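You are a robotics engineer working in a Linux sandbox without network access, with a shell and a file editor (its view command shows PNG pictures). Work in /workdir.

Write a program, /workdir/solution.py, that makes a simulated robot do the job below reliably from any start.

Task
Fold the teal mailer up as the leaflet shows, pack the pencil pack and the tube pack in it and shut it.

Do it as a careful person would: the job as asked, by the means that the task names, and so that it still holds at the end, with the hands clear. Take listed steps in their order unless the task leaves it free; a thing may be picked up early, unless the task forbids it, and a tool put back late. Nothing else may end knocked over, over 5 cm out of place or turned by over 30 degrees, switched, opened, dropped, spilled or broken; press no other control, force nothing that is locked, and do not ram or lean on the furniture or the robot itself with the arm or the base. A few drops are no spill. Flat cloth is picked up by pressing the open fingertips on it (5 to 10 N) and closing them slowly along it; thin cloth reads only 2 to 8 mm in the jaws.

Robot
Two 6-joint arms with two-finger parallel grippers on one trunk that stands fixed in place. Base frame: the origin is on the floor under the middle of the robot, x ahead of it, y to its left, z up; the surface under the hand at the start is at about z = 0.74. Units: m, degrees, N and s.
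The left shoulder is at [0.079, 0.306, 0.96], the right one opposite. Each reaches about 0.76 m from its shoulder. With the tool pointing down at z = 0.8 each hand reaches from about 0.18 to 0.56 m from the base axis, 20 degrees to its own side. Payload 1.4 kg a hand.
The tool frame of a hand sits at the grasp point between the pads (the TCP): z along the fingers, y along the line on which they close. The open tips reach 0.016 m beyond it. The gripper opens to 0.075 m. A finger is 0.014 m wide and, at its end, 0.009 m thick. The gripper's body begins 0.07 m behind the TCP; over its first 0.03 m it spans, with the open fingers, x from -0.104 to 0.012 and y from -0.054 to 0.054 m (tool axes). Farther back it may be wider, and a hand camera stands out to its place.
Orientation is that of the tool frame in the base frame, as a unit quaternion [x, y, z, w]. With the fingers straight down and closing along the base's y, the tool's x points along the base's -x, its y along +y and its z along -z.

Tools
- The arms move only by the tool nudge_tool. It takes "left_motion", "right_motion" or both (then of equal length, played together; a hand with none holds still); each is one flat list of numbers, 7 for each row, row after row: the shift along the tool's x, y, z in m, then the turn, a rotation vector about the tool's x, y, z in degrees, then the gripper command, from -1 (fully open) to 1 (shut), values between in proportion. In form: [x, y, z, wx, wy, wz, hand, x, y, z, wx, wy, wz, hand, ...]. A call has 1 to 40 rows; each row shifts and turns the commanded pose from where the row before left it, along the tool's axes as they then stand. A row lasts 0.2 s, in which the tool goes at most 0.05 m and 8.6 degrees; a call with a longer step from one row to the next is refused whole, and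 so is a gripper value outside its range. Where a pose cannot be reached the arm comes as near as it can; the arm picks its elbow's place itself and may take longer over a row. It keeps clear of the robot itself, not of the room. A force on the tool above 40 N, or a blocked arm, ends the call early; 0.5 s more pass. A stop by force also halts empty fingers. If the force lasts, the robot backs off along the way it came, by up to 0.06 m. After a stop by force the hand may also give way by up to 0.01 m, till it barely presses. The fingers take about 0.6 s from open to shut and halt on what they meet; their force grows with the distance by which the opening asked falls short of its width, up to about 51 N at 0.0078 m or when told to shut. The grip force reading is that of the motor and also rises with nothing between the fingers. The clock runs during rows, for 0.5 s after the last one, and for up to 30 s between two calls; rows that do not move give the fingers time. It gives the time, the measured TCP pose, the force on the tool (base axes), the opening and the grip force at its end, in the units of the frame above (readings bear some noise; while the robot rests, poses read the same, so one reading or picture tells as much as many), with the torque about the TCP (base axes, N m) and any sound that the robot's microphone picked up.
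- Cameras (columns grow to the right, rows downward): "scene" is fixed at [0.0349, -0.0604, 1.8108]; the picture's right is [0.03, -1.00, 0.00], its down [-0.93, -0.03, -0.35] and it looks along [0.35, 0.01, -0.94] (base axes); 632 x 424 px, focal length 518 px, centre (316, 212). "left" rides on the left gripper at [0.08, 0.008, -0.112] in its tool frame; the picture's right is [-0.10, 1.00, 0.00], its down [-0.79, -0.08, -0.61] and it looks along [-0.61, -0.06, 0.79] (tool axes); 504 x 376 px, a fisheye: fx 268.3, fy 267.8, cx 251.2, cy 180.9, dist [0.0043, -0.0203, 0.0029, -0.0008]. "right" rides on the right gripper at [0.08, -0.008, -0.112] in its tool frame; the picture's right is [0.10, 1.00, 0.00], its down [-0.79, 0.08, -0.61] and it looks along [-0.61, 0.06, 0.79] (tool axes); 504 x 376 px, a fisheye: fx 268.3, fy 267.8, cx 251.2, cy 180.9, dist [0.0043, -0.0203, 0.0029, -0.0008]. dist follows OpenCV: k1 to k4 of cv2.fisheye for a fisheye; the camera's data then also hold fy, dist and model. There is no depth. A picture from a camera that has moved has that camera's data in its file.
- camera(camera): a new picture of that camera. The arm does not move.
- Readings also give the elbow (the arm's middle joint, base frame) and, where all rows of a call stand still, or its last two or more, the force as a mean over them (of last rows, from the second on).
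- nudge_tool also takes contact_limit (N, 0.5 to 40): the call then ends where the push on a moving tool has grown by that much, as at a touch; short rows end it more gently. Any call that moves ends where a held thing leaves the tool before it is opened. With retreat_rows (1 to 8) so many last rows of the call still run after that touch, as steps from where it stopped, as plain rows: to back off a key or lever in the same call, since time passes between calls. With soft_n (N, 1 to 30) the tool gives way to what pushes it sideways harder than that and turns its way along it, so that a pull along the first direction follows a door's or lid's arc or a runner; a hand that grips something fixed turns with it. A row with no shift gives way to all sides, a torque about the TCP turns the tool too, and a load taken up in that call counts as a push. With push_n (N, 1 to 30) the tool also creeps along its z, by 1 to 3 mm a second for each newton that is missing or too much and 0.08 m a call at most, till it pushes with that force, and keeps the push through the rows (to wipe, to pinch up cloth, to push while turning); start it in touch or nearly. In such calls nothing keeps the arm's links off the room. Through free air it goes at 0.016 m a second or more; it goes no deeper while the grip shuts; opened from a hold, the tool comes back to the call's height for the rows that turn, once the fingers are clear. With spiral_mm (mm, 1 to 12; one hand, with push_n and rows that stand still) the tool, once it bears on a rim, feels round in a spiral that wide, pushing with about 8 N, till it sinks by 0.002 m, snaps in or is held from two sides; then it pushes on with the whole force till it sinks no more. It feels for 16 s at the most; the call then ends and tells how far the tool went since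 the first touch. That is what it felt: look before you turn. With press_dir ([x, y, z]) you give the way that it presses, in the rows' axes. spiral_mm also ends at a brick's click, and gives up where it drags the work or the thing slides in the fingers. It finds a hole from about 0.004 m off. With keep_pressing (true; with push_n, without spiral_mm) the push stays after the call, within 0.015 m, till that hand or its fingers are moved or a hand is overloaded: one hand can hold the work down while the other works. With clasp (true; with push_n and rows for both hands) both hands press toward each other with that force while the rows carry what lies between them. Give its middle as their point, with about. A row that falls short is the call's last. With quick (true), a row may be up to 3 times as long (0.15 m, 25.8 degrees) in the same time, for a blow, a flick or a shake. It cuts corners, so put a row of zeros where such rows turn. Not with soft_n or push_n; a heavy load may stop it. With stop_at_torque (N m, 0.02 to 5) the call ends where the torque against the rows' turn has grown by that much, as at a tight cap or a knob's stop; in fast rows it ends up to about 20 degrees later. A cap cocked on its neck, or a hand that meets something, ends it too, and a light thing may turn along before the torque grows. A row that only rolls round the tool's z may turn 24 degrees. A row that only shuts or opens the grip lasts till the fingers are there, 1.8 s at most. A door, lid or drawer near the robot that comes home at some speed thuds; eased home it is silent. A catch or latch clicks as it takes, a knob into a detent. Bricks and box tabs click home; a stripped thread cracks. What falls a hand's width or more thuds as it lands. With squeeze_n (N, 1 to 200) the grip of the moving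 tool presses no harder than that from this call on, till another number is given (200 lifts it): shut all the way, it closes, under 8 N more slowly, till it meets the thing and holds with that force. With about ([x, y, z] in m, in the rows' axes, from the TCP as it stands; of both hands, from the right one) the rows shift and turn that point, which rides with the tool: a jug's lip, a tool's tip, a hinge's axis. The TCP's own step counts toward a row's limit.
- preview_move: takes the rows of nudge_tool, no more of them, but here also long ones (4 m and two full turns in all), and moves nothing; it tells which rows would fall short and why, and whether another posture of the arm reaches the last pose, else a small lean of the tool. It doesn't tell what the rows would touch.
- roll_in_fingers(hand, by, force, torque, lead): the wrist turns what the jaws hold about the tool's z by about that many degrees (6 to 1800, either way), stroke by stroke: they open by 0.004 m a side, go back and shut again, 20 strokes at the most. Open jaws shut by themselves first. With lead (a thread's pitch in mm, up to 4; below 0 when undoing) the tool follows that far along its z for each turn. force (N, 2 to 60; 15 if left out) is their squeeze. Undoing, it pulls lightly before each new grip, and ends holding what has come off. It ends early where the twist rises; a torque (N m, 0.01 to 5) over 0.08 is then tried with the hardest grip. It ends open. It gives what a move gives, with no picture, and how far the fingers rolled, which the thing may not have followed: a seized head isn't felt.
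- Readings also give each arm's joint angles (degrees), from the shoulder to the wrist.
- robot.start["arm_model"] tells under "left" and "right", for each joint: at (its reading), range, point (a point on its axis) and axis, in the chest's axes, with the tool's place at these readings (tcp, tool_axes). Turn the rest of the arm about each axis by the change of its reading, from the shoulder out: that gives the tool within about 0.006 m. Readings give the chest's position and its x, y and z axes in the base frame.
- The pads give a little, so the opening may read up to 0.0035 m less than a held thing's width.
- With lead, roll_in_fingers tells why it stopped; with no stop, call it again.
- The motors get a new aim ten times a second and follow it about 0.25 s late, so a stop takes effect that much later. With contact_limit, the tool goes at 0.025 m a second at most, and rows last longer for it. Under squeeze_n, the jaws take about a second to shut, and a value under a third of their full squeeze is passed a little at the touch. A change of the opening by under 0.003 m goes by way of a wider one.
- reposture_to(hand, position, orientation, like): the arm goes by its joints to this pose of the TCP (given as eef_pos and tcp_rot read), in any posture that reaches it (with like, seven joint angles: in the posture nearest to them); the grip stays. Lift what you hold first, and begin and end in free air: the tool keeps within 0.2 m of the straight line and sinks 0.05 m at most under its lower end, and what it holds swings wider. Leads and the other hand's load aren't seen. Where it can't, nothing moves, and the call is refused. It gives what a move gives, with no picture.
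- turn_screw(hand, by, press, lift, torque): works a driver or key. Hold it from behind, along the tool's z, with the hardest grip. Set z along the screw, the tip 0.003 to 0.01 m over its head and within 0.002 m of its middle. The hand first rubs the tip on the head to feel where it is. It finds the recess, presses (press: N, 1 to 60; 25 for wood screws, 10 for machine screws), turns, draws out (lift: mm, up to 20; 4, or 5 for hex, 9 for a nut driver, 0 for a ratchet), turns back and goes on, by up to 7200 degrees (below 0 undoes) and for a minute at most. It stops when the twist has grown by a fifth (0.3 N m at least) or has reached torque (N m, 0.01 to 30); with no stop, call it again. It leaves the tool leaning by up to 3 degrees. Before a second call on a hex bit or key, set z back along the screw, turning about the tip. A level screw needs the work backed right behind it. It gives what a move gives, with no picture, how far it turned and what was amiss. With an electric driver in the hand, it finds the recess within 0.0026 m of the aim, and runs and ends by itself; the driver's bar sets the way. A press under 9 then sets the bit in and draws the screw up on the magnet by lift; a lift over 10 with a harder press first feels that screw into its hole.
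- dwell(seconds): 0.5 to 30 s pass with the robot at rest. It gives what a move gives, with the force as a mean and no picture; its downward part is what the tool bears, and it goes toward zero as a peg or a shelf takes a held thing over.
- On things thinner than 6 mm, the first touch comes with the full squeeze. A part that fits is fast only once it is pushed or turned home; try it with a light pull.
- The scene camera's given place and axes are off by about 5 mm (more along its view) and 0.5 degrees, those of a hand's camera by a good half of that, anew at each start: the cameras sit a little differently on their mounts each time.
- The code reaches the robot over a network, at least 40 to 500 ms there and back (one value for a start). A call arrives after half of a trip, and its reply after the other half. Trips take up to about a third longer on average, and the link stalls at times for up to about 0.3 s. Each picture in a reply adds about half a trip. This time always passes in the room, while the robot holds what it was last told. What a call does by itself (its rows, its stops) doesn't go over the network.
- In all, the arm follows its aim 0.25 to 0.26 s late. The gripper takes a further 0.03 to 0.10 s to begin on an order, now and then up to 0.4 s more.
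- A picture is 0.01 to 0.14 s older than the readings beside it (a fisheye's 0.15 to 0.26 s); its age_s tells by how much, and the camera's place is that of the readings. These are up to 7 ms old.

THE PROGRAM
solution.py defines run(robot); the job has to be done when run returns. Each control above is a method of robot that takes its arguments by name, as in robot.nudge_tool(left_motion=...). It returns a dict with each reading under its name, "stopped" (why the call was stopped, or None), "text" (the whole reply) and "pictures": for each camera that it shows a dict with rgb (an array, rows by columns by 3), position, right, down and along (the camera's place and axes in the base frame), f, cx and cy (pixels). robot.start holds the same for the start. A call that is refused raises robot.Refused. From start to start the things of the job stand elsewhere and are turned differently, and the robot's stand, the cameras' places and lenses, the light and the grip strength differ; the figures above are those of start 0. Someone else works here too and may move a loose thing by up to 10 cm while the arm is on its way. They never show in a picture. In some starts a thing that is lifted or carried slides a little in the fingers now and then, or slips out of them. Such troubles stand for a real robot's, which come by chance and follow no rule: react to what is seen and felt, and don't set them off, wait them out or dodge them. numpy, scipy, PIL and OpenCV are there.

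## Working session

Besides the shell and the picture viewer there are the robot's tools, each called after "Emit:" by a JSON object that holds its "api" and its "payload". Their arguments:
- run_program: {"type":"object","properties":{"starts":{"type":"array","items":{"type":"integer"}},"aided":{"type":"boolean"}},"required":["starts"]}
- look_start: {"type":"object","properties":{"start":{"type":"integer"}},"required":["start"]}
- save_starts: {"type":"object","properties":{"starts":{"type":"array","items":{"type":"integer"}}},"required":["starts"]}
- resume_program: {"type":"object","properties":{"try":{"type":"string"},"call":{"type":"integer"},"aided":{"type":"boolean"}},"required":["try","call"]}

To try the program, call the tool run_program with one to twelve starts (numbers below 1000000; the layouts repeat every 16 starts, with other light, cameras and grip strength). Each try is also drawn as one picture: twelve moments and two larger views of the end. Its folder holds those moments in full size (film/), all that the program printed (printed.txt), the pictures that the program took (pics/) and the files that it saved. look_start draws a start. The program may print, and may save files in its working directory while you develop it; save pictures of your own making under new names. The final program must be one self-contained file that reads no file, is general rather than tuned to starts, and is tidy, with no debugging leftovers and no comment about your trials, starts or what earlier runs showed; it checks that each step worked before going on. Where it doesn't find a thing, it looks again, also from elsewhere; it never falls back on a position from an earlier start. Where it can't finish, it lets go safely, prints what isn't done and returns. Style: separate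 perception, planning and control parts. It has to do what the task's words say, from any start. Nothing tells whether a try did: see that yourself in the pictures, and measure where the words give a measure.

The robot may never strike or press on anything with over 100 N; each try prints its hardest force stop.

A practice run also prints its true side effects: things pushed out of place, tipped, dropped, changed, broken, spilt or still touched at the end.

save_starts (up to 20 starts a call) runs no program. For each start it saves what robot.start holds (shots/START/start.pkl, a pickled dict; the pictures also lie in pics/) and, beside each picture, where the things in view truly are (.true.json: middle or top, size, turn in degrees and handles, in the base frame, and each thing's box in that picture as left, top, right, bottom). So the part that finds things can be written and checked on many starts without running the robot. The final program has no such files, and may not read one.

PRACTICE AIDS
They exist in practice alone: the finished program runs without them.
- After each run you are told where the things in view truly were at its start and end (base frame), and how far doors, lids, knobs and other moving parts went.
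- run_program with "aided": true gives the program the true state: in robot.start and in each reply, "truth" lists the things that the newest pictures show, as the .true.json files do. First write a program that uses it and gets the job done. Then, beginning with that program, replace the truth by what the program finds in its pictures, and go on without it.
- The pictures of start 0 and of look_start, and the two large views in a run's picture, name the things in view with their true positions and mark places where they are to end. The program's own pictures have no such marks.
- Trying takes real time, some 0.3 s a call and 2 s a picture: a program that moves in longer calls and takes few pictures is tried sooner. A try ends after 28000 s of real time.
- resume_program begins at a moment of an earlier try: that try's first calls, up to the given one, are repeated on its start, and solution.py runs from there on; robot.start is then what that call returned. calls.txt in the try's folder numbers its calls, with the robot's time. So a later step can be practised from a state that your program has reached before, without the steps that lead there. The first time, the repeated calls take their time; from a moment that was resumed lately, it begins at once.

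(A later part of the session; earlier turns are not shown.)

```bash
cd /workdir; cat src/b3_strokes.py src/b2_planning.py
```

```text
from b2_planning import *


def perch(hand, x=0.30, y=0.39, z=0.99, roll=35, lean=0):
    """Open jaws high over the table, the camera looking ahead and inward."""
    return Way(pose([x, y * SIDE[hand], z], aim(lean, 0, 180 - roll * SIDE[hand])), OPEN)


PERCHES = [(0.30, 0.27, 0.99, 25), (0.40, 0.16, 0.95, 0), (0.27, 0.24, 0.94, 0, 20), (0.42, 0.40, 0.95, -10), (0.27, 0.16, 0.97, 60)]


def aim(lean_u, lean_v, roll):
    """A hand that points down, leans toward +u and +v, and has its camera at the azimuth roll."""
    return exp_rot(np.radians([-lean_v, lean_u, 0])) @ frame(-UP, np.array([cosd(roll), sind(roll), 0]))


def at(M, p, R, side=1, opening=0, force=(0, 0, 0), point=(0, 0, TIP)):
    """The way that puts a point of the tool at p in the frame M, mirrored in u for side -1; p and opening in mm."""
    flip, handed = np.array([side, 1, 1]), np.array([1, side, 1])
    point = np.array(point) * handed
    R = flip[:, None] * R * handed
    T = pose(np.array(p) * MM * flip - R @ point, R)
    return Way(M @ T, opening * MM, M[:3, :3] @ (np.array(force) * flip), point)


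def backed(way, back, up=0.0):
    """The way drawn back along the fingers and raised."""
    return Way(shifted(way.T, UP * up - way.T[:3, 2] * back), way.opening)


def ray(degrees):
    return np.array([cosd(degrees), sind(degrees)])


def tip_corners(R):
    """The corners of the shut fingertips from their middle, in mm."""
    return np.array([[x, y, 0] for x in (-7, 7) for y in (-8, 8)]) @ R.T


def rest_angle(peak):
    """Where a crease springs back to from this angle."""
    return max(0.6 * (peak - 14), 0.0)


class Handle:
    """A place on a flap's free edge and how a hand is turned to it. x runs outward from the crease, in mm."""

    PRESS, HEEL, STANDING = 25, -45.5, 36

    def __init__(self, name, hand, sense, along, pitch=0):
        panel = PANELS[INDEX[name]]
        out = np.cross(UP, panel.axis)
        self.name, self.hand, self.sense, self.along, self.pitch = name, hand, sense, along, pitch
        self.length = ((panel.outline - panel.hinge) @ out).max() / MM
        self.frame = pose(panel.hinge + panel.axis * along * MM, np.column_stack([out, -panel.axis, UP]))
        self.root, self.lift = self.length - 77, 48 if name == "tuck" else 40

    def way(self, M, x, w, lean, offset=0, opening=0, force=(0, 0), pitched=1.0):
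        """The fingertips' middle, or a point offset outward from it, at x and w; the hand leans outward."""
        R = aim(lean, 0, -90 * self.sense) @ turn(EY, self.pitch * pitched)
        return at(M @ self.frame, (x, 0, w), R, 1, opening, (force[0], 0, force[1]), (0, -self.sense * offset * MM, TIP))

    def where(self, M, T, offset):
        return apply(inverse(M @ self.frame) @ T, [0, -self.sense * offset * MM, TIP])[::2] / MM

    def held(self, M, angle, depth, opening=0, up=0, press=0):
        x, w = (self.length - depth) * ray(angle)
        return self.way(M, x, w + 1.5 + up, 90 - angle, 0, opening, (0, -press))

    def pinching(self, M, x, w, lift=0.0, press=0, heel=HEEL, opening=75):
        """The inner finger's heel on the flap's root; the hand tips inward about it by this share of the lift."""
        return self.way(M, x, w, 3.5 - lift * (self.lift + 3.5), heel, opening, (0, -press), lift ** 2)

    def pinch_ways(self, M):
        """The extremes of a pinch: one finger presses beside the crease while the other lifts the edge."""
        return [self.pinching(M, self.root, 60)] + [self.pinching(M, self.root, 0, lift, self.PRESS) for lift in (1, 0, 0.5, 0.75)]

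    def entry(self, M, angle, depth, standing):
        """The ways by which the jaws close on a standing flap from above, or on a low one from beyond its edge."""
        x, w = self.length * ray(angle)
        if standing:
            w = min(self.length - depth, w - 13)
            x = (x + w * cosd(angle) / sind(angle)) / 2
            return {"near": [self.way(M, x, w + 50, 2, 0, 40)], "astride": [self.way(M, x, w, 2, 0, 40)],
                    "close": [self.way(M, x, w, 2, 0, opening) for opening in (20, 10, 0, 0, 0)] + [self.held(M, 88, depth)]}
        x, w = x + 8.3 - 0.62 * depth, max(w - 6.9 - 0.79 * depth, 5)
        return {"near": [self.way(M, x + 30, w + up, 38, 26, 36) for up in (50, 10)],
                "astride": [self.way(M, x + out, w, 38, 26, 36) for out in (25, 0)],
                "close": [self.way(M, x, w + 1, 38, 12, 8)] + [self.way(M, x - 2, w + 7, 38, 8) for _ in range(3)] + [self.held(M, 62, depth)]}


def back_wall_ways(M, handle):
    """With the tuck clamped: pull back wall and lid up taut; then, clamped on the lid, fold the wall over and back."""
    def chain(wall, lid, tuck, beyond, opening=0, pull=0):
        x, w = 58 * ray(wall) + 99.5 * ray(lid) + beyond * ray(tuck)
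        return handle.way(M, x, w + 1.5, 90 - tuck, 0, opening, pull * ray(lid))

    def deep(wall, push, opening=0, beyond=-24):
        lid = max(44 + (wall - 42) * 0.22, wall - 86)
        return chain(wall, lid, lid, beyond, opening, -push)

    return {"pull": [chain(t, t, max(57, t), 33, pull=4) for t in (5, 15, 30, 45, 60, 70, 80)],
            "lower": [chain(t, t, max(48, t), 33, pull=2) for t in (65, 52, 42)],
            "open": [chain(42, 44, 46, 33, 40)], "slide": [deep(42, 0, 40)], "clamp": [deep(42, 0)],
            "fold": [deep(*key) for key in ((55, 0), (70, 0), (85, 0), (100, 0), (115, 2), (130, 4), (142, 5), (150, 8), (158, 12))],
            "crease": [deep(*key) for key in ((165, 17), (171, 22), (175, 27))],
            "stand": [deep(*key) for key in ((168, 15), (158, 8), (145, 4), (130, 0), (115, 0), (100, 0), (92, 0))],
            "free": [deep(92, 0, 70)], "leave": [deep(92, 0, 70, 70)]}


def floor_hold(M, side, up=0, press=0, out=0):
    return at(M, (20, -20 - out, 3 + up), aim(0, -28, 0), side, 0, (0, 0, -press), (0, FINGER, TIP))


def front_hold(M, side, u, w, lean, opening=0, wall=90, press=0):
    return at(M, (u, -51.5 - 50 * cosd(wall), w), aim(lean, 0, 0), side, opening, (0, 0, -press))


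# Fingertip u, v, w; the hand's leans and roll; the ear's angle where it is being pushed.
EAR_KEYS = {
    "back": [(160, 104, 60, 55, 0, -86, None), (140, 104, 27, 60, 4, -84, None), (103, 102, 24, 61, 4, -82, None),
             (105, 72, 24, 60, 2, -86, -20), (116, 49, 23, 55, 0, -90, 20), (109, 30, 21, 50, -14, -100, 60),
             (89, 19, 18, 44, -24, -114, 100), (68, 24, 16, 38, -24, -134, 135), (54, 35, 14, 26, -23, -153, 164)],
    "front": [(126, -85, 70, 35, -16, -134, None), (117, -78, 20, 35, -14, -134, None),
              (119, -50, 20, 35, -14, -136, 20), (109, -29, 20, 35, -12, -144, 60),
              (89, -19, 20, 33, -5, -152, 100), (69, -23, 19, 35, 3, -154, 135), (58, -32, 19, 35, 10, -154, 162)]}


def ear_ways(M, side, wall):
    """A shut fingertip gets behind an ear, sweeps it in well past square, and leaves."""
    keys, sense = EAR_KEYS[wall], 1 if wall == "back" else -1

    def way(key, push=True):
        force, a = np.zeros(3), key[6]
        if push and a is not None:
            along, across = np.array([cosd(a), -sense * sind(a), 0]), np.array([sind(a), sense * cosd(a), 0])
            force = (0.4 * max(a, 0) + 12) / 27 * (0.45 * along - across)
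        return at(M, key[:3], aim(*key[3:6]), side, 0, force)

    behind = sum(key[6] is None for key in keys)
    leave = [keys[-2], keys[-3], (112, sense * 24, 24, *keys[-4][3:]), (125, sense * 10, 76, *keys[-4][3:])]
    return {"above": [way(keys[0])], "behind": [way(key) for key in keys[1:behind]],
            "hook": [way(key) for key in keys[behind:-4]], "sweep": [way(key) for key in keys[-4:]],
            "leave": [way(key, False) for key in leave]}


def ear_grip(M, side, wall, opening, up=0, press=0):
    """Jaws astride the back ear, with the back wall at this angle."""
    R = turn(EX, wall - 90)
    return at(M, R @ [0, -24, 40] + [85, 51.5, 1.5 + up], R @ aim(0, -25, -90), side, opening, (0, -press / 2, -press))


# The three creases of a side flap; the fingertip's distance along the inner wall; lean; opening; push.
SIDE_KEYS = [(26, 14, 6, 36, 42, 0, 0.6), (45, 16, 8, 27, 40, 0, 0.8), (72, 18, 9, 20, 38, 20, 1.2), (90, 30, 14, 18, 36, 36, 2.5),
             (90, 55, 18, 21, 34, 42, 3), (90, 75, 22, 27, 30, 46, 2.7), (90, 85, 37, 33, 18, 45, 2.5), (90, 88, 57, 38, 2, 36, 2.5),
             (90, 86, 71, 41, -8, 33, 2), (90, 80, 100, 42, -8, 15.5, 0), (90, 85, 95, 42, 0, 9.7, 0)]


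def side_way(M, side, key, curl=0):
    """The inner finger on the inner wall, which may be curled up already; the other finger keeps outside the outer wall."""
    outer, top, inner, along, lean, opening, push = key
    inner = max(inner, min(curl * (1.2 + push / 4), 48))
    normal = np.insert(ray(outer + top + inner - 90), 1, 0)
    u, w = [88, 1.5] + 58.3 * ray(outer) + 6.7 * ray(outer + top) + along * ray(outer + top + inner)
    R = turn(EY, lean) @ aim(0, -12, -90)
    corner = min((np.array([0, opening / 2 + y, 0]) for y in (0, 8)), key=lambda c: R @ c @ normal)
    return at(M, [u, -10, w] + 1.5 * normal - R @ corner, R, side, opening, -push * normal)


def side_tip(M, side, u, w):
    return at(M, (u, -10, w), turn(EY, 42) @ aim(0, -12, -90), side)


def tilted(M, side, degrees):
    """The mailer raised on this side, about the other end of its floor."""
    edge, R = np.array([-side * HALF_LENGTH, 0, 0]), turn(EY, -side * degrees)
    return M @ pose(edge - R @ edge, R)


def wall_hold(M, side, opening, up=0, press=0):
    """Jaws astride a finished side wall."""
    return Way(shifted(side_way(M, side, SIDE_KEYS[-1]).T, UP * up * MM), opening * MM, -UP * press)


def ridge_way(M, side, w, press=0):
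    return at(M, (81, 0, w), aim(15, -12, 0), side, 0, (0, 0, -press))


def lid_frame(back, lid):
    """From the lid's crease: u, along the lid, and toward its inner face."""
    return pose(np.array([0, *([51.5, 1.5] + 58 * ray(back))]) * MM, turn(EX, back + lid))


def raise_lid_ways(M, lid):
    """Open jaws slide over the lid's right edge, stand it up and clamp it."""
    def way(frame_, p, attitude, opening, rear=True, press=0):
        point = (0, -opening / 2 * MM * rear, TIP)
        return at(M, apply(frame_, np.array(p) * MM) / MM, aim(*attitude), 1, opening, (0, 0, -press), point)

    leaning, upright = lid_frame(89, lid - 89), lid_frame(89, 1)
    return {"astride": [way(leaning, (42, 72, -7), (60, 5, -42), 75, False)],
            "raise": [way(leaning, (52, 70, -12), (57, 4, -34), 70), way(lid_frame(89, -25), (52, 60, -5), (51, 2, -18), 60),
                      way(upright, (50, 55, -2), (45, 0, 0), 40)],
            "clamp": [way(upright, (50, 55, 0), (45, 0, 0), 0)], "hold": [way(upright, (50, 55, 0), (45, 0, 0), 0, press=7)]}


class Wing:
    """How a hand rolls one of the lid's wings flat against the lid, and then holds the lid there."""

    def __init__(self, side, lean, roll, along, clamp):
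        self.side, self.lean, self.roll, self.along, self.clamp = side, lean, roll, along, clamp
        self.name, self.hand = "wing" + TAG[side], HAND_AT[side]

    def on_lid(self, M, p, lid=0, opening=0, force=(0, 0, 0)):
        L = lid_frame(90, lid)
        return at(M, apply(L, np.array(p) * MM) / MM, turn(EX, lid) @ aim(self.lean, 0, self.roll), self.side, opening, L[:3, :3] @ force)

    def key(self, M, angle, radius=35, push=1, behind=13):
        """One finger on the wing's outer face; the other keeps behind the lid."""
        u, inward = 77 + radius * cosd(angle) + 1.5 * sind(angle), radius * sind(angle) - 1.5 * cosd(angle)
        pad = inward - 8 * np.clip((105 - angle) / 30, 0, 1)
        rear = min(pad, -behind)
        force = push * (angle > 0) * 1.7 * (0.4 * angle + 12) / radius * np.array([-sind(angle), 0, cosd(angle)])
        return self.on_lid(M, (u + 7 * cosd(self.lean), self.along - 7 * sind(self.lean), (pad + rear) / 2), 0, pad - rear, force)

    def ways(self, M):
        return {"above": [backed(self.key(M, -20), 0.015, 0.04)], "behind": [self.key(M, -20)],
                "turn": [self.key(M, *key) for key in ((5, 34), (25, 36), (45, 39), (65, 39))],
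                "roll": [self.key(M, angle) for angle in (85, 105, 125)],
                "clamp": [self.key(M, 140, 30, behind=10), self.on_lid(M, self.clamp)],
                "hold": [self.on_lid(M, self.clamp, force=(0, -2.5, 0))],
                "leave": [self.on_lid(M, self.clamp)] + [self.key(M, angle, push=0) for angle in (140, 120, 95, 75)]
                + [Way(shifted(self.key(M, 75).T, M[:3, :3] @ [self.side * 0.05, 0, 0.04]))]}


LEFT_WING, RIGHT_WING = Wing(-1, 62, 180, 62, (60, 60, 1.5)), Wing(1, 45, 0, 58, (52, 53, 1.5))


def tuck_way(M, lid, tuck, lean, radius=38, push=1, off=0):
    """A shut fingertip on the tuck's outer face; the lid's angle counts from upright."""
    R, normal = aim(42, lean, 0), np.array([0, *ray(lid + tuck)])
    p = np.array([0, *([51.5, 59.5] + 99.5 * ray(90 + lid) + radius * ray(90 + lid + tuck))])
    force = -normal * push * (tuck > 0) * 2.7 * (0.4 * tuck + 12) / radius
    return at(M, p + normal * (1.5 + off - (tip_corners(R) @ normal).min()), R, 1, 0, force)


# The tuck flap's angle and the hand's lean; then, call by call, the lid's angle and the tuck flap's.
TUCK_KEYS = [(5, 4), (25, 4), (45, 3), (65, 0), (85, -3), (100, -6), (114, -8)]
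STEER_KEYS = [[(lid, 114) for lid in range(5, 31, 5)], [(lid, 114) for lid in range(35, 56, 5)], [(60, 114), (64, 113)], [(68, 111), (71, 109)]]


def steer_ways(M, lid, tuck):
    """Both hands lower the lid: the left one turns it, the right one keeps the tuck bent in."""
    finger = tuck_way(M, lid, tuck, max(-8 - lid / 4, -22), 38 - lid / 8)
    clamp = LEFT_WING.on_lid(M, LEFT_WING.clamp, lid, force=(0, 0, (0.4 * lid + 12) / 20))
    clamp.force += -finger.force - 2 * UP
    return clamp, finger


def lid_top(M, v, w, press=0):
    return at(M, (0, v, w), aim(30, -10, 0), 1, 0, (0, 0, -press))
from b1_finding import *
# ======================================================================================
# Planning
# ======================================================================================

OPEN = 0.075
FINGER = 8 * MM
STIFFNESS = np.array([80, 80, 80, 10, 10, 10.0])
STICTION = np.radians([0.28, 0.88, 0.53, 0.52, 0.42, 0.45])
SAG = np.radians([0, 0, -0.22, 0.08, -0.05, 0])


class Setback(Exception):
    """A step did not go as planned."""


class Slip(Setback):
    """A held thing left the jaws."""


class Way:
    """A true tool pose, the jaws' opening, and the force and torque to exert at a point of the tool."""

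    def __init__(self, T, opening=None, force=(0, 0, 0), point=(0, 0, TIP), torque=(0, 0, 0)):
        self.T, self.opening = T, opening
        self.force, self.point, self.torque = (np.array(v, float) for v in (force, point, torque))

    def toward(self, other, t):
        def mix(a, b):
            return a * (1 - t) + b * t

        point = mix(self.point, other.point)
        R = between(self.T, other.T, t)[:3, :3]
        p = mix(apply(self.T, point), apply(other.T, point)) - R @ point
        return Way(pose(p, R), mix(self.opening, other.opening), mix(self.force, other.force), point,
                   mix(self.torque, other.torque))

    def wrench(self):
        return np.concatenate([self.force, np.cross(self.T[:3, :3] @ self.point, self.force) + self.torque])


BALLS = np.array([[0, 0, 9], [92, 0, -123], [-50, 0, -90], [-44, 0, -166]]) * MM


def trunk_gap(T):
    """How far a hand keeps from the robot's own trunk and shoulders."""
    P = apply(T, BALLS)
    gaps = np.hypot(np.maximum(P[:, 0] - 0.153, 0), np.maximum(P[:, 2] - 0.86, 0)) - [0.025, 0.025, 0.07, 0.08]
    return min(gaps.min(), np.hypot(T[0, 3] - 0.06, abs(T[1, 3]) - 0.3) - 0.2)


def hand_gap(A, B):
    """How far two hands keep from each other."""
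    radii = np.array([0.025, 0.025, 0.07, 0.07])
    return (np.linalg.norm(apply(A, BALLS)[:, None] - apply(B, BALLS), axis=2) - radii[:, None] - radii).min()


def comfort(hand, way, M=np.eye(4)):
    """The least margin of a way given in the frame M, in degrees to a joint's limit or millimetres to the trunk."""
    kinematics, T = KINEMATICS[hand], M @ way.T
    q = kinematics.solve(T)
    margin = -90.0 if q is None else min(kinematics.slack(q), trunk_gap(T) / MM)
    if margin > 0 and np.linalg.norm(way.force) > 4:
        q = q + kinematics.jacobian(q).T @ (way.wrench().reshape(2, 3) @ M[:3, :3].T).ravel() / STIFFNESS
        margin = min(margin, kinematics.slack(q + [0, 0, 0.1, 0, 0, 0]), trunk_gap(kinematics.forward(q)) / MM)
    return margin


def least_comfort(hand, ways, M=np.eye(4)):
    least = np.inf
    for way in ways:
        least = min(least, comfort(hand, way, M))
        if least < 0:
            break
    return least


def cuboid(xs, ys, zs):
    return np.array([[x, y, z] for x in xs for y in ys for z in zs]) * MM


FINGER_SOLIDS = [cuboid((-7, 7), (0, 8), (-12, 16)), gripper_solids(0)[0] - [0, 0, 3 * MM]]
HAND_SOLIDS = [cuboid((-104, 12), (-54, 54), (-70, -100)), cuboid((-85, 0), (-40, 40), (-100, -200)),
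               cuboid((0, 85), (-10, 10), (-105, -122)), cuboid((72, 114), (-24, 24), (-98, -145))]
FINGER_FACES, HAND_FACES = ([ConvexHull(solid).equations for solid in solids] for solids in (FINGER_SOLIDS, HAND_SOLIDS))


def thing_gap(T, opening, points):
    """How far a hand keeps from these points."""
    local = (points - T[:3, 3]) @ T[:3, :3]
    local = np.vstack([local[np.linalg.norm(local + [0, 0, 0.08], axis=1) < 0.22], [0, 0, 0.1]])
    folded = np.column_stack([local[:, 0], abs(local[:, 1]) - opening / 2, local[:, 2]])
    return min((X @ faces[:, :3].T + faces[:, 3]).max(1).min()
               for X, solids in ((folded, FINGER_FACES), (local, HAND_FACES)) for faces in solids)


def room_gap(T, opening, points):
    """How far a hand keeps from the table and from these points."""
    finger = np.vstack(FINGER_SOLIDS) + [0, opening / 2, 0]
    corners = np.vstack(HAND_SOLIDS + [finger, finger * [1, -1, 1]])
    return min(thing_gap(T, opening, points), apply(T, corners)[:, 2].min() - TABLE)


def raised(hand, T, lift):
    """A reachable pose this much above T, leaning toward the shoulder as far as it must."""
    p = T[:3, 3] + UP * lift
    home = unit((KINEMATICS[hand].shoulder - p) * [1, 1, 0])
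    tilt = np.cross(T[:3, 2], -UP)
    upright = exp_rot(unit(tilt) * np.arccos(np.clip(-T[2, 2], -1, 1))) @ T[:3, :3]
    easy = pose(p, turn(np.cross(UP, home), 35) @ upright)
    options = [between(pose(p, T[:3, :3]), easy, t) for t in np.linspace(0, 1, 7)]
    return next((S for S in options if comfort(hand, Way(S)) > 8), None)


def line(A, B):
    count = steps(A, B, 0.025, 8)
    return [between(A, B, (k + 1) / count) for k in range(count)]


def swing(hand, A, B):
    """Poses from A to B that turn each joint evenly and do not dip."""
    kinematics = KINEMATICS[hand]
    a, b = kinematics.solve(A), kinematics.solve(B)
    count = max(steps(A, B, 0.04, 8), int(np.degrees(abs(b - a).max()) / 8) + 1)
    poses = []
    for t in np.arange(1, count + 1) / count:
        T = kinematics.forward(a + (b - a) * t)
        high = shifted(T, UP * max(A[2, 3] * (1 - t) + B[2, 3] * t - T[2, 3], 0))
        poses.append(high if kinematics.margin(high) > 3 else T)
    return poses


def route(hand, start, goal, points, other):
    """Ways through free air from start to goal, clear of the points and of the other hand's pose."""
    if KINEMATICS[hand].margin(goal.T) < 0:
        raise Setback(f"the {hand} hand cannot reach {np.round(goal.T[:3, 3], 3)}")

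    def gap(T, opening):
        return min(room_gap(T, opening, points), hand_gap(T, other) + 0.02, trunk_gap(T) + 0.02)

    opening = max(start.opening, goal.opening)
    ends = [(way.T[:3, 3], gap(way.T, way.opening)) for way in (start, goal)]
    best = (-np.inf, None)
    for height in np.arange(0.74, 1.07, 0.04):
        A, B = (raised(hand, way.T, max(height - way.T[2, 3], 0)) if height > way.T[2, 3] else way.T for way in (start, goal))
        if A is None or B is None:
            continue
        ways = [Way(T, start.opening) for T in line(start.T, A)] + [Way(T, opening) for T in swing(hand, A, B)]
        ways += [Way(T, goal.opening) for T in line(B, goal.T)]
        slack = min(min(gap(way.T, way.opening) - min(0.03, *(g + 0.3 * np.linalg.norm(way.T[:3, 3] - p) for p, g in ends)),
                        KINEMATICS[hand].margin(way.T)) for way in ways)
        if slack > best[0]:
            best = (slack, ways)
        if slack > -2 * MM:
            break
    if best[0] < -0.03:
        raise Setback(f"the {hand} hand finds no free way to {np.round(goal.T[:3, 3], 3)}")
    return best[1][:-1] + [goal]
```

```bash
cd /workdir; cat src/c_control.py src/e_job.py
```

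```text
from b4_plans import *
# ======================================================================================
# Control
# ======================================================================================


def need(condition, otherwise):
    if not condition:
        raise Setback(otherwise)


class Arm:
    """What one arm was told and what it read, and how both differ from where the tool truly is."""

    def __init__(self, hand, belief, reply):
        self.hand, self.belief, self.kinematics = hand, belief, KINEMATICS[hand]
        self.local, self.drift = np.zeros(6), np.zeros(6)
        self.take(reply)
        self.told, self.way, self.astray = self.read, Way(self.pose, self.width), False

    def take(self, reply):
        self.read = pose(reply[self.hand + "_eef_pos"], Rotation.from_quat(reply[self.hand + "_tcp_rot"]).as_matrix())
        q = self.kinematics.solve(self.read)
        self.q = np.radians(np.delete(reply[self.hand + "_joint angles"], 2)) if q is None else q
        self.width, self.posture = reply[self.hand + "_gripper_width"], reply[self.hand + "_joint angles"]
        self.force = np.array(reply[self.hand + "_force"])

    def restart(self):
        """After a stop the command lies only roughly where the arm is."""
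        self.told, self.way, self.astray = self.read, Way(self.pose, self.way.opening), True

    @property
    def offsets(self):
        return self.belief.x[Belief.JOINTS[self.hand]]

    @property
    def pose(self):
        return nudged(self.kinematics.forward(self.q + self.offsets), self.local)

    def joints_for(self, T):
        q = self.kinematics.solve(nudged(T, -self.local))
        need(q is not None and (Kinematics.LOW < q - self.offsets).all() and (q - self.offsets < Kinematics.HIGH).all(),
             f"the {self.hand} hand cannot reach {np.round(T[:3, 3], 3)}")
        return q - self.offsets

    def rows(self, ways, shift, degrees, hold):
        """Commanded poses and grips along the ways, led on for the joints' friction and give."""
        path, last = [], self.way
        for way in ways:
            way.opening = last.opening if way.opening is None else way.opening
            count = max(steps(last.T, way.T, shift, degrees), int(np.linalg.norm(way.force - last.force) / 5) + 1)
            path += [last.toward(way, (i + 1) / count) for i in range(count)]
            last = way
        joints = [self.joints_for(way.T) for way in [self.way] + path]
        rows, told = [], self.told
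        for way, before, q in zip(path, joints, joints[1:]):
            reversal = np.radians(1.5 if np.linalg.norm(way.force) > 15 else 0.1)
            self.drift = np.clip(self.drift + (q - before) / reversal, -1, 1)
            give = self.kinematics.jacobian(q).T @ way.wrench() / STIFFNESS
            target = self.kinematics.forward(q + SAG + STICTION * self.drift + give)
            count = steps(told, target, 0.049, 8.5)
            grip = float(np.clip(1 - 2 * way.opening / OPEN, -1, 1))
            rows += [(between(told, target, (i + 1) / count), grip) for i in range(count)]
            told = target
        self.way = last
        return rows + rows[-1:] * hold


class Rig:
    """The robot's two arms and three cameras, with what is known about the mailer and the room."""

    def __init__(self, robot):
        self.robot, self.belief, self.room = robot, Belief(), Room()
        self.random, self.clicks = np.random.default_rng(0), 0
        self.arms = {hand: Arm(hand, self.belief, robot.start) for hand in HANDS}
        self.mounts = {hand: find_mount(Picture(robot.start["pictures"][hand]), hand) for hand in HANDS}

    @property
    def M(self):
        return self.belief.place()

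    def move(self, hand, ways, shift=0.04, degrees=8, hold=0, **options):
        self.move_together({hand: ways}, shift, degrees, hold, **options)

    def move_together(self, ways, shift=0.04, degrees=8, hold=0, **options):
        """Move hands along their ways in steps no longer than shift and degrees, then hold for some rows."""
        rows = {hand: self.arms[hand].rows(way if isinstance(way, list) else [way], shift, degrees, hold)
                for hand, way in ways.items()}
        length = max(map(len, rows.values()))
        for first in range(0, length, 40):
            motions, told = {}, {hand: self.arms[hand].told for hand in rows}
            for hand, path in rows.items():
                numbers = motions[hand + "_motion"] = []
                for T, grip in (path + path[-1:] * (length - len(path)))[first:first + 40]:
                    step, told[hand] = inverse(told[hand]) @ T, T
                    numbers += [round(float(n), 6) for n in (*step[:3, 3], *np.degrees(log_rot(step[:3, :3])), grip)]
            reply = self._call(self.robot.nudge_tool, **motions, **options)
            for hand in rows:
                self.arms[hand].told = told[hand]
            self._take(reply)

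    def _take(self, reply):
        trouble = reply["stopped"]
        self.clicks += "click" in str(reply.get("heard"))
        for hand, arm in self.arms.items():
            arm.take(reply)
            short = [reply[key] for key in reply if key.startswith(hand) and "out of reach" in key]
            if reply["stopped"] or short:
                arm.restart()
                trouble = trouble or f"the {hand} hand fell short: {short[0]}"
        if trouble:
            raise (Slip if "left the tool" in trouble else Setback)(trouble)

    def route(self, hand, goal, but=None):
        arm = self.arms[hand]
        goal.opening = arm.way.opening if goal.opening is None else goal.opening
        return route(hand, arm.way, goal, np.vstack([self.belief.points(), self.room.points(but)]), self.arms[OTHER[hand]].pose)

    def go(self, hand, goal, but=None, **options):
        """Move a hand through free air, unless it is there already."""
        way = self.arms[hand].way
        if steps(way.T, goal.T, 0.012, 3) > 1 or way.opening != goal.opening:
            self.move(hand, self.route(hand, goal, but), **options)

    def view(self, camera):
        picture = Picture(self.robot.camera(camera=camera)["pictures"][camera])
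        arms = {hand: (arm.q, arm.width) for hand, arm in self.arms.items()}
        return View(picture, arms, *((camera, self.mounts[camera]) if camera in HANDS else ()))

    def sighting(self, view):
        return Sighting(self.belief, view, self.room)

    def learn(self, view):
        return self.adopt(track(self.belief, view, self.room, self.random), view)

    def adopt(self, fit, view):
        """Update the belief from a fit, if it shows the mailer; the arms' ways keep meaning the poses they are in."""
        if fit.sound:
            before = {hand: arm.pose for hand, arm in self.arms.items()}
            self.belief.x, self.belief.P = fit.x, fit.P
            if view.hand:
                self.arms[view.hand].local = fit.x[Belief.LOCAL].copy()
            for hand, arm in self.arms.items():
                arm.way.T = arm.pose @ inverse(before[hand]) @ arm.way.T
        return fit.sound

    def look(self, camera):
        self.belief.disturb(2 * MM, 1)
        return self.learn(self.view(camera))

    def choose(self, hand, *guesses):
        """Look, and tell which of these guesses at some creases explains the picture best."""
        view, fits = self.view(hand), []
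        for angles in guesses:
            belief = copy.deepcopy(self.belief)
            for name, degrees in angles.items():
                belief.expect_angle(name, degrees, 8)
            fits.append(Sighting(belief, view, self.room).fit(self.random))
        best = max(fits, key=lambda fit: fit.merit)
        need(self.adopt(best, view), f"the {hand} hand's camera does not find the mailer")
        return fits.index(best)

    def expect(self, spread, angles):
        for name, degrees in angles.items():
            self.belief.expect_angle(name, degrees, spread)

    def approach(self, hand, ways_at, but=None, **options):
        """Go to the ways that belong to the mailer's place and look from there; follow if it lies elsewhere."""
        for _ in range(3):
            first, *further = ways_at(self.M)
            if self.arms[hand].astray:
                self.move(hand, self.route(hand, first, but), **options)
                self._anchor(hand)
            self.move(hand, self.route(hand, first, but) + further, **options)
            need(self.look(hand), f"the {hand} hand's camera does not find the mailer")
            if steps(self.arms[hand].way.T, ways_at(self.M)[-1].T, 0.018, 9) == 1:
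                return self.M
        raise Setback("the mailer does not keep still")

    def let_go(self, hand, opening=0.03, back=0.08, up=0.0):
        """Take the force off, open the jaws and draw back along the fingers."""
        arm = self.arms[hand]
        here = Way(arm.pose, arm.way.opening)
        options = [backed(Way(here.T, opening), back * t, up * t + 0.04 * rise) for t in (1, 0.6, 0.3) for rise in (0, 1)]
        away = next((way for way in options if comfort(hand, way) > 3), Way(here.T, opening))
        self.move(hand, [here] + [Way(here.T, opening) for _ in range(3)] + [away], shift=0.02, squeeze_n=200)

    def retire(self, *hands, spot=()):
        """Bring free hands to their perches."""
        goals = {hand: perch(hand, *spot) for hand in hands or HANDS}
        ways = {hand: self.route(hand, goal) for hand, goal in goals.items() if steps(self.arms[hand].way.T, goal.T, 0.03, 8) > 1}
        if ways:
            self.move_together(ways, squeeze_n=200)
        for hand in goals:
            self._anchor(hand)

    def _anchor(self, hand):
        """After a stop, name the commanded pose outright, so that the rows that follow count from a known place."""
        arm = self.arms[hand]
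        if not arm.astray:
            return
        position, orientation = arm.told[:3, 3].tolist(), Rotation.from_matrix(arm.told[:3, :3]).as_quat().tolist()
        self._take(self._call(self.robot.reposture_to, hand=arm.hand, position=position, orientation=orientation, like=list(arm.posture)))
        arm.astray = False

    def _call(self, control, **arguments):
        try:
            return control(**arguments)
        except self.robot.Refused as refusal:
            raise Setback(str(refusal)) from refusal
from d_skills import *
# ======================================================================================
# The job
# ======================================================================================


class Job:
    """The steps in their order. Each one looks at how things stand, so it can be begun again after a setback."""

    ATTEMPTS = 8

    def __init__(self, robot):
        self.rig = rig = Rig(robot)
        self.flaps, self.sides, self.packs, self.lid = Flaps(rig), Sides(rig), Packs(rig), Lid(rig)
        self.stations, self.standing, self.clicks, self.done = None, set(), 0, 0

    def steps(self):
        return [("find the things", self.find_things),
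                ("stand the front wall", self.front_wall),
                ("stand the back wall", self.back_wall),
                ("fold the first side wall", lambda: self.side_wall(-self.stations.side)),
                ("fold the second side wall", lambda: self.side_wall(self.stations.side)),
                *((f"put the {pack.name} in", lambda pack=pack: self.put_in(pack)) for pack in PACKS),
                ("shut the lid", self.shut)]

    def run(self):
        steps_ = self.steps()
        while self.done < len(steps_) and self.attempt(*steps_[self.done]):
            self.done += 1
        self.withdraw()
        if self.done < len(steps_):
            print("Not done: " + "; ".join(name for name, _ in steps_[self.done:]))

    def attempt(self, name, step):
        for attempt in range(self.ATTEMPTS):
            try:
                if attempt:
                    self.withdraw()
                    self.rig.belief.disturb(0.02, 8)
                    self.survey()
                step()
                return True
            except Setback as setback:
                print(f"Setback while trying to {name}: {setback}")
        return False

    def withdraw(self):
        """Let go of everything and bring both hands to their perches, as far as they can get there."""
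        rig = self.rig
        for hand, arm in rig.arms.items():
            arm.way = Way(arm.pose, arm.way.opening)
            opening = min(arm.width + (0.05 if 6 * MM < arm.width < 30 * MM else 0.024), OPEN)
            for _ in range(2 * (arm.pose[2, 3] < TABLE + 0.21)):
                with contextlib.suppress(Setback):
                    rig.let_go(hand, opening, 0.07, 0.02)
                    break
        for hand in HANDS * 2:
            with contextlib.suppress(Setback):
                rig.retire(hand)

    def survey(self):
        """Look at the mailer with the hands out of the way."""
        for spot in PERCHES:
            self.rig.retire(spot=spot)
            if any([self.rig.look(hand) for hand in HANDS]):
                return
        raise Setback("the mailer is not to be seen")

    def find_things(self):
        rig, belief = self.rig, self.rig.belief
        for spot in PERCHES:
            rig.retire(spot=spot)
            views = [rig.view(camera) for camera in ("scene", *HANDS)]
            found = sorted(((*locate_mailer(rig.sighting(view)), view) for view in views), key=lambda option: -option[1])
            if found[0][1] > 0.35:
                break
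        belief.expect_place(found[0][0], 0.02, 5)
        rig.room.chart([rig.sighting(found[0][2])])
        views = [view for _, _, view in found if rig.learn(view)]
        need(views, "the mailer is not to be seen")
        rig.room.leaflet = np.zeros((0, 2))
        rig.room.chart([rig.sighting(view) for view in views])
        for pack in PACKS:
            self.find(pack, views)

    def find(self, pack, views=()):
        """Where a pack lies on the table, looking from one place after another till it is seen clearly."""
        rig = self.rig

        def more_views():
            yield from views
            for spot in PERCHES[bool(views):]:
                rig.retire(spot=spot)
                yield from (rig.view(camera) for camera in ("scene", *HANDS))

        if pack not in rig.room.packs:
            best, quality = None, pack.clear
            for view in more_views():
                best, quality = max((best, quality), find_pack(rig.sighting(view), pack, rig.room), key=lambda option: option[1])
                if quality > pack.clear + 0.16:
                    break
            need(best is not None, f"the {pack.name} is not to be seen")
            rig.room.packs[pack] = best
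        return rig.room.packs[pack]

    def park(self, pack, area):
        rig = self.rig

        def plan(P):
            places, points = parking_places(pack, P, area, rig.room), np.vstack([rig.belief.points(), rig.room.points(pack)])
            return plan_transfer(pack, P, places, points, 0.07) or plan_transfer(pack, P, places, points, 0.07, True)

        self.packs.set_aside(pack, self.find(pack), plan)

    def clear_the_way(self, hop):
        """Set aside the packs that the mailer would run into."""
        area = working_area(self.rig.M, hop.path, self.stations, self.rig.room)
        for pack in PACKS:
            if distance_to(area, pack, self.find(pack)) < 0.02:
                self.park(pack, area)

    def bring(self, station, shift=0.035, degrees=9):
        """Carry the mailer to a station, with its front wall up far enough to be taken from above."""
        rig = self.rig
        for _ in range(6):
            if self.stations and rig.belief.angle("front") >= Handle.STANDING:
                distance, angle = apart(rig.M, getattr(self.stations, station))
                if distance < shift and angle < degrees:
                    return
            choices = [self.stations] if self.stations else [Stations(rig.room, side) for side in (1, -1)]
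            goals = [getattr(stations, station) for stations in choices]
            hop, goal = Porter(rig.belief, rig.room).plan(rig.M, goals)
            self.stations = next(stations for stations, option in zip(choices, goals) if option is goal)
            if station == "front":
                self.clear_the_way(hop)
            rig.retire(OTHER[(hop.pinch or hop.handle).hand])
            self.flaps.hop(hop)
        raise Setback("the mailer does not get to its working place")

    def front_wall(self):
        if self.rig.belief.angle("front") < 64:
            self.bring("front")
            self.rig.retire(HAND_AT[-self.stations.side])
            self.flaps.crease_front(self.stations)
            need(self.rig.look(HAND_AT[-self.stations.side]) or self.rig.look("scene"), "the mailer is not to be seen")
        need(self.rig.belief.angle("front") >= 64, "the front wall does not stay up")

    def back_wall(self):
        if self.rig.belief.angle("back") < 74:
            self.bring("back")
            self.flaps.crease_back(self.stations.side)
            self.survey()
        need(self.rig.belief.angle("back") >= 74, "the back wall does not stay up")

    def side_wall(self, side):
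        """Turn the ears in, roll the side flap over them, and press it till it clicks home."""
        rig, sides, last = self.rig, self.sides, -side in self.standing
        if rig.belief.angle("outer" + TAG[side]) < 80:
            self.bring("sides", 0.06, 15)
            rig.retire(HAND_AT[side])
            sides.hold_wall(-side) if last else sides.hold_front(-side, 58, 9, 25)
            sides.pin(-side, self.stations.sides, 10)
            if rig.belief.angle("outer" + TAG[side]) < 25:
                for wall in ("front", "back"):
                    sides.turn_ear(side, wall)
            if not last:
                sides.stand_back_wall(side)
            self.clicks = rig.clicks
            sides.roll_wall(side, last)
        for attempt in range(3):
            need(sides.stands(side), "the side wall has sprung open")
            if attempt and rig.clicks > self.clicks:
                break
            sides.press_ridge(side)
        self.standing.add(side)
        if not last and rig.arms[HAND_AT[-side]].way.opening < 10 * MM:
            rig.let_go(HAND_AT[-side])

    def put_in(self, pack):
        """Bring a pack to its berth, and again if it lies in the way of the lid's flaps."""
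        rig, room = self.rig, self.rig.room
        for attempt in range(4):
            if pack not in room.packed and in_mailer(inverse(rig.M) @ self.find(pack)):
                P = inverse(rig.M) @ room.packs.pop(pack)
                room.packed[pack] = shifted(P, UP * (pack.berth[2] - P[2, 3]))
            inside = pack in room.packed
            if inside and (berthed(pack, room.packed[pack]) or attempt > 1):
                return
            P, opening = (rig.M @ room.packed[pack], pack.size[1] + 0.016) if inside else (room.packs[pack], 0.07)

            def plan(P):
                return plan_transfer(pack, P, [rig.M @ pose(pack.berth)], np.vstack([rig.belief.points(), room.leaflet_points()]), opening)

            if plan(P):
                room.packed.pop(pack, None)
                self.packs.stow(pack, P, plan, opening)
            elif inside:
                return
            else:
                self.park(pack, rig.belief.points()[:, :2])
        need(pack in room.packed, f"the {pack.name} cannot be brought into the mailer")

    def shut(self):
        rig, lid = self.rig, self.lid
        if rig.belief.angle("lid") < 83:
            rig.retire("right")
            self.sides.hold_front(-1, 38, 22, 20)
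            self.sides.pin(-1, self.stations.lid, 8)
            lid.stand()
            rig.let_go("left")
            lid.turn_wing(LEFT_WING)
            rig.let_go("right", 0.024, 0.11)
            lid.turn_wing(RIGHT_WING)
            lid.leave_wing(RIGHT_WING)
            lid.lower()
            self.survey()
        need(rig.belief.angle("lid") >= 83, "the lid does not stay shut")


def run(robot):
    Job(robot).run()
```

```bash
cd /workdir; cat src/b4_plans.py
```

```text
from b3_strokes import *

HOME = np.eye(4)
DEPTH = 18


class Stations:
    """Where the mailer lies for each part of the work; for side 1 the right hand folds the long walls."""

    def __init__(self, room, side):
        def ahead(wish, clearance, support=0.08):
            return min(max(wish, room.edge + support), room.foot - clearance)

        self.side = side
        self.front = table_pose(ahead(0.36, 0.225), -0.10 * side, -90 - 85 * side)
        self.back = table_pose(ahead(0.38, 0.225), -0.03 * side, -90 - 90 * side)
        self.sides = table_pose(ahead(0.375, 0.22, 0.066), 0, -90)
        self.lid = table_pose(ahead(0.395, 0.22), 0.025, -100)


def apart(A, B):
    """The distance and the turn between two poses on the table."""
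    return np.linalg.norm(A[:2, 3] - B[:2, 3]), abs(wrap(yaw_of(A) - yaw_of(B)))


def slide(M, goal, shape, room):
    """Poses along the table from M to the goal that keep a mailer of this shape off the leaflet."""
    distance, degrees = apart(M, goal)
    count, poses = max(int(distance / 0.03), int(degrees / 10)) + 1, []
    for t in np.arange(1, count + 1) / count:
        S = table_pose(*(M[:2, 3] * (1 - t) + goal[:2, 3] * t), yaw_of(M) + t * wrap(yaw_of(goal) - yaw_of(M)))
        beyond = (shape @ S[0, :3] - 0.8 * shape[:, 2]).max() + S[0, 3] - room.foot + 0.012
        poses.append(shifted(S, -EX * max(beyond, 0)))
    return poses


class Hop:
    """One carry of the mailer by a flap, which is first pinched up if it lies flat."""

    def __init__(self, pinch, handle, standing, angle, path, margin):
        self.pinch, self.handle, self.standing, self.angle, self.path, self.margin = pinch, handle, standing, angle, path, margin


class Porter:
    """Plans how the mailer is carried to a goal by its flaps, in one hop or by way of a second hold."""

    PLACES = {"front": (-60, -30, 30, 60), "tuck": (-35, 0, 35),
              "front ear+": (-8,), "front ear-": (8,), "back ear+": (8,), "back ear-": (-8,)}
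    COST = {"front": 0.0, "tuck": 0.4, "front ear": 0.5, "back ear": 0.6}

    def __init__(self, belief, room):
        self.room, self.ways = room, {}
        self.angles = {name: belief.angle(name) for name in self.PLACES} if belief.angle("back") < 20 else {"front": belief.angle("front")}
        self.places = self.PLACES if len(self.angles) > 1 else {"front": (-30, 30)}
        self.shape = apply(inverse(belief.place()), belief.points())
        self.handles = {name: [Handle(name, hand, sense, along, pitch) for hand in HANDS for sense in (1, -1)
                               for along in self.places[name] for pitch in (-20, 0, 20)] for name in self.angles}

    def margin(self, handle, M, make, *settings):
        key = (handle, make.__name__, settings)
        if key not in self.ways:
            ways = make(HOME, *settings)
            self.ways[key] = sum(ways.values(), []) if isinstance(ways, dict) else ways if isinstance(ways, list) else [ways]
        return least_comfort(handle.hand, self.ways[key], M)

    def pinch(self, name, M):
        """The best handle for pinching a flap up with both fingers over the table, and its margin."""
        def margin(handle):
            tips = apply(M @ handle.frame, np.array([[handle.root, 0, 0], [handle.length + 14, 0, 0]]) * MM)[:, 0]
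            support = min(tips.min() - self.room.edge, self.room.foot - 0.02 - tips.max()) / MM
            least = support if support < 0 else min(support, self.margin(handle, M, handle.pinch_ways))
            return min(least, 10 + least / 100) if handle.pitch else least

        return max(((margin(handle), handle) for handle in self.handles[name]), key=lambda option: option[0])

    def holds(self, name, angle, M):
        """The ways to get hold of a flap at M, as hops that go nowhere yet."""
        margin, pinch = self.pinch(name, M) if angle < 14 else (90, None)
        if margin <= 0:
            return []
        standing, angle = angle >= Handle.STANDING, round(angle) if angle >= 14 else 25
        hops = [Hop(pinch, handle, standing, held, [], min(margin, self.margin(handle, M, handle.entry, angle, DEPTH, standing)))
                for handle in self.handles[name] for held in ((88,) if standing or name == "front" else (62, 88))]
        return [hop for hop in hops if hop.margin > 0]

    def along(self, hop, path):
        margin = hop.margin
        for M in path[::-2]:
            margin = min(margin, self.margin(hop.handle, M, hop.handle.held, hop.angle, DEPTH))
            if margin < 0:
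                break
        return Hop(hop.pinch, hop.handle, hop.standing, hop.angle, path, margin)

    def cost(self, hop, onward=90):
        margin = min(hop.margin, onward)
        strain = 0.3 * (hop.handle.name != "front" and hop.angle > 62) + abs(hop.handle.pitch) / 200
        return self.COST[hop.handle.name.strip("+-")] + strain + 8 / min(margin - 1, 25) if margin > 2 else np.inf

    def stopovers(self, M, goal):
        turn_by = wrap(yaw_of(goal) - yaw_of(M))
        for yaw in yaw_of(M) + np.sign(turn_by) * np.arange(0, abs(turn_by) + 1, 15):
            for x in (0.35, 0.39, 0.43, 0.47):
                for y in (-0.15, -0.075, 0, 0.075, 0.15):
                    path = slide(M, table_pose(x, y, yaw), self.shape, self.room)
                    points = apply(path[-1], self.shape)[:, 0]
                    if points.mean() > self.room.edge + 0.05 and points.min() > 0.12:
                        yield path

    def plan(self, M, goals):
        """The cheapest first hop, and the goal that it leads to."""
        holds = [hop for name, angle in self.angles.items() for hop in self.holds(name, angle, M)]
        options = []
        for goal in goals:
            path = slide(M, goal, self.shape, self.room)
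            hops = [self.along(hop, path) for hop in holds]
            options += [(self.cost(hop) + (hop.handle.name != "front"), hop, goal) for hop in hops if hop.handle.name == "front"]
        if min((option[0] for option in options), default=np.inf) > 1.3:
            for goal in goals:
                for path in self.stopovers(M, goal):
                    hops = [hop for hop in (self.along(hop, path) for hop in holds) if hop.margin > 2]
                    rest = slide(path[-1], goal, self.shape, self.room)
                    for by_front in {hop.handle.name == "front" for hop in hops}:
                        second = self.holds("front", 45 if by_front else self.angles["front"], path[-1])
                        onward = max((self.along(hop, rest).margin for hop in second), default=0)
                        further = 0 if onward > 2 else 3 + apart(path[-1], goal)[1] / 30
                        options += [(1 + further + len(path) / 100 + self.cost(hop, 90 if further else onward), hop, goal)
                                    for hop in hops if (hop.handle.name == "front") == by_front]
        for cost, hop, goal in sorted(options, key=lambda option: option[0]):
            if cost < np.inf and self.clear(hop, M):
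                return hop, goal
        raise Setback("no hand can carry the mailer from where it lies")

    def clear(self, hop, M):
        leaflet = self.room.leaflet_points()
        ways = hop.handle.entry(M, 45 if hop.standing else 25, DEPTH, hop.standing)["near"]
        ways += [hop.handle.held(S, hop.angle, DEPTH) for S in hop.path] + (hop.pinch.pinch_ways(M) if hop.pinch else [])
        return all(thing_gap(way.T, way.opening, leaflet) > 0.01 for way in ways)


def working_area(M, path, stations, room):
    """Points on the table that the mailer and the fingers will pass over."""
    flat = mailer_points(HOME, np.zeros(len(PANELS) - 1))[::3]
    cross = np.vstack([flat[abs(flat[:, 1]) < 0.06], cuboid((-245, 245), (-30, 0, 30), (0,))])
    poses = [M] + path + slide(path[-1], stations.front, flat, room) + slide(stations.front, stations.back, flat, room)
    areas = [apply(S, flat) for S in poses] + [apply(stations.back, cuboid((-40, 0, 40), (300,), (0,)))]
    return np.vstack(areas + [apply(S, cross) for S in slide(stations.back, stations.sides, cross, room)])[:, :2]


def distance_to(area, pack, P):
    return cKDTree(area).query(pack.points(P)[:, :2])[0].min()


def parking_places(pack, P, area, room):
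    """Places on the pack's side of the table, clear of the area and handy for its hand, the best first."""
    side = np.sign(P[1, 3]) or 1
    taken = np.vstack([area, room.points(but=pack)[:, :2]])
    places = [table_pose(x, y * side, yaw) for x in np.arange(max(room.edge + 0.08, 0.34), 0.56, 0.04)
              for y in (0.26, 0.31, 0.36, 0.41, 0.46) for yaw in (0, 45, 90, 135)]
    tree = cKDTree(taken)

    def merit(Q):
        gap = tree.query(pack.points(Q)[:, :2])[0].min()
        return 8 * min(gap, 0.06) - np.hypot(Q[0, 3] - 0.42, abs(Q[1, 3]) - 0.33)

    return sorted(places, key=merit, reverse=True)[:12]


def in_mailer(P):
    return abs(P[0, 3]) < 0.07 and abs(P[1, 3]) < 0.045


def berthed(pack, P):
    """Whether a pack, given in the mailer's frame, leaves room for the wings and the tuck flap."""
    u, v, _ = pack.points(P).T / MM
    return -64 < u.min() and u.max() < 70 and -27 < v.min() and v.max() < 45


class Transfer:
    """A hand's pose in a pack's frame before and after the jaws shut, and its pose where it sets the pack down."""

    def __init__(self, hand, pick, grip, place, margin):
        self.hand, self.pick, self.grip, self.place, self.margin = hand, pick, grip, place, margin


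def plan_transfer(pack, P, places, points, opening, awkward=False):
    """The best way to move a pack to one of the places; awkward grips, askew or off its middle, only if allowed."""
    def margin(hand, T, width):
        least = min(comfort(hand, Way(T)), comfort(hand, Way(shifted(T, UP * 0.07))), 25)
        return least if least < 3 else min(least, 2 * thing_gap(T, width, points) / MM)

    options = []
    for hand, roll, pitch, skew, along in itertools.product(
            HANDS, (0, 180), (-25, -10, 0, 10, 25), (0, -15, 15, -30, 30)[:1 + 4 * awkward], (0, -0.25, 0.25)[:1 + 2 * awkward]):
        R = aim(0, 0, roll) @ turn(EY, pitch)
        grip = pose([along * pack.size[0], 0, 0.006 + 0.007 * sind(abs(pitch))] - R[:, 2] * TIP, R)
        pick = pose(R=turn(UP, skew)) @ grip
        first = margin(hand, P @ pick, opening)
        strain = abs(pitch) / 10 + abs(skew) / 3 + 16 * abs(along)
        for rank, half_turn in itertools.product(range(len(places) if first > 3 else 0), (0, 180)):
            place = places[rank] @ pose(R=turn(UP, half_turn)) @ grip
            if KINEMATICS[hand].margin(place) > 3:
                options.append((first - strain - rank / 2, Transfer(hand, pick, grip, place, first)))
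    best, best_score = None, -np.inf
    for bound, transfer in sorted(options, key=lambda option: -option[0]):
        if bound < best_score:
            break
        second = margin(transfer.hand, transfer.place, pack.size[1] + 0.008)
        score = bound - max(transfer.margin - second, 0)
        if second > 3 and score > best_score:
            best, best_score = transfer, score
    return best
```

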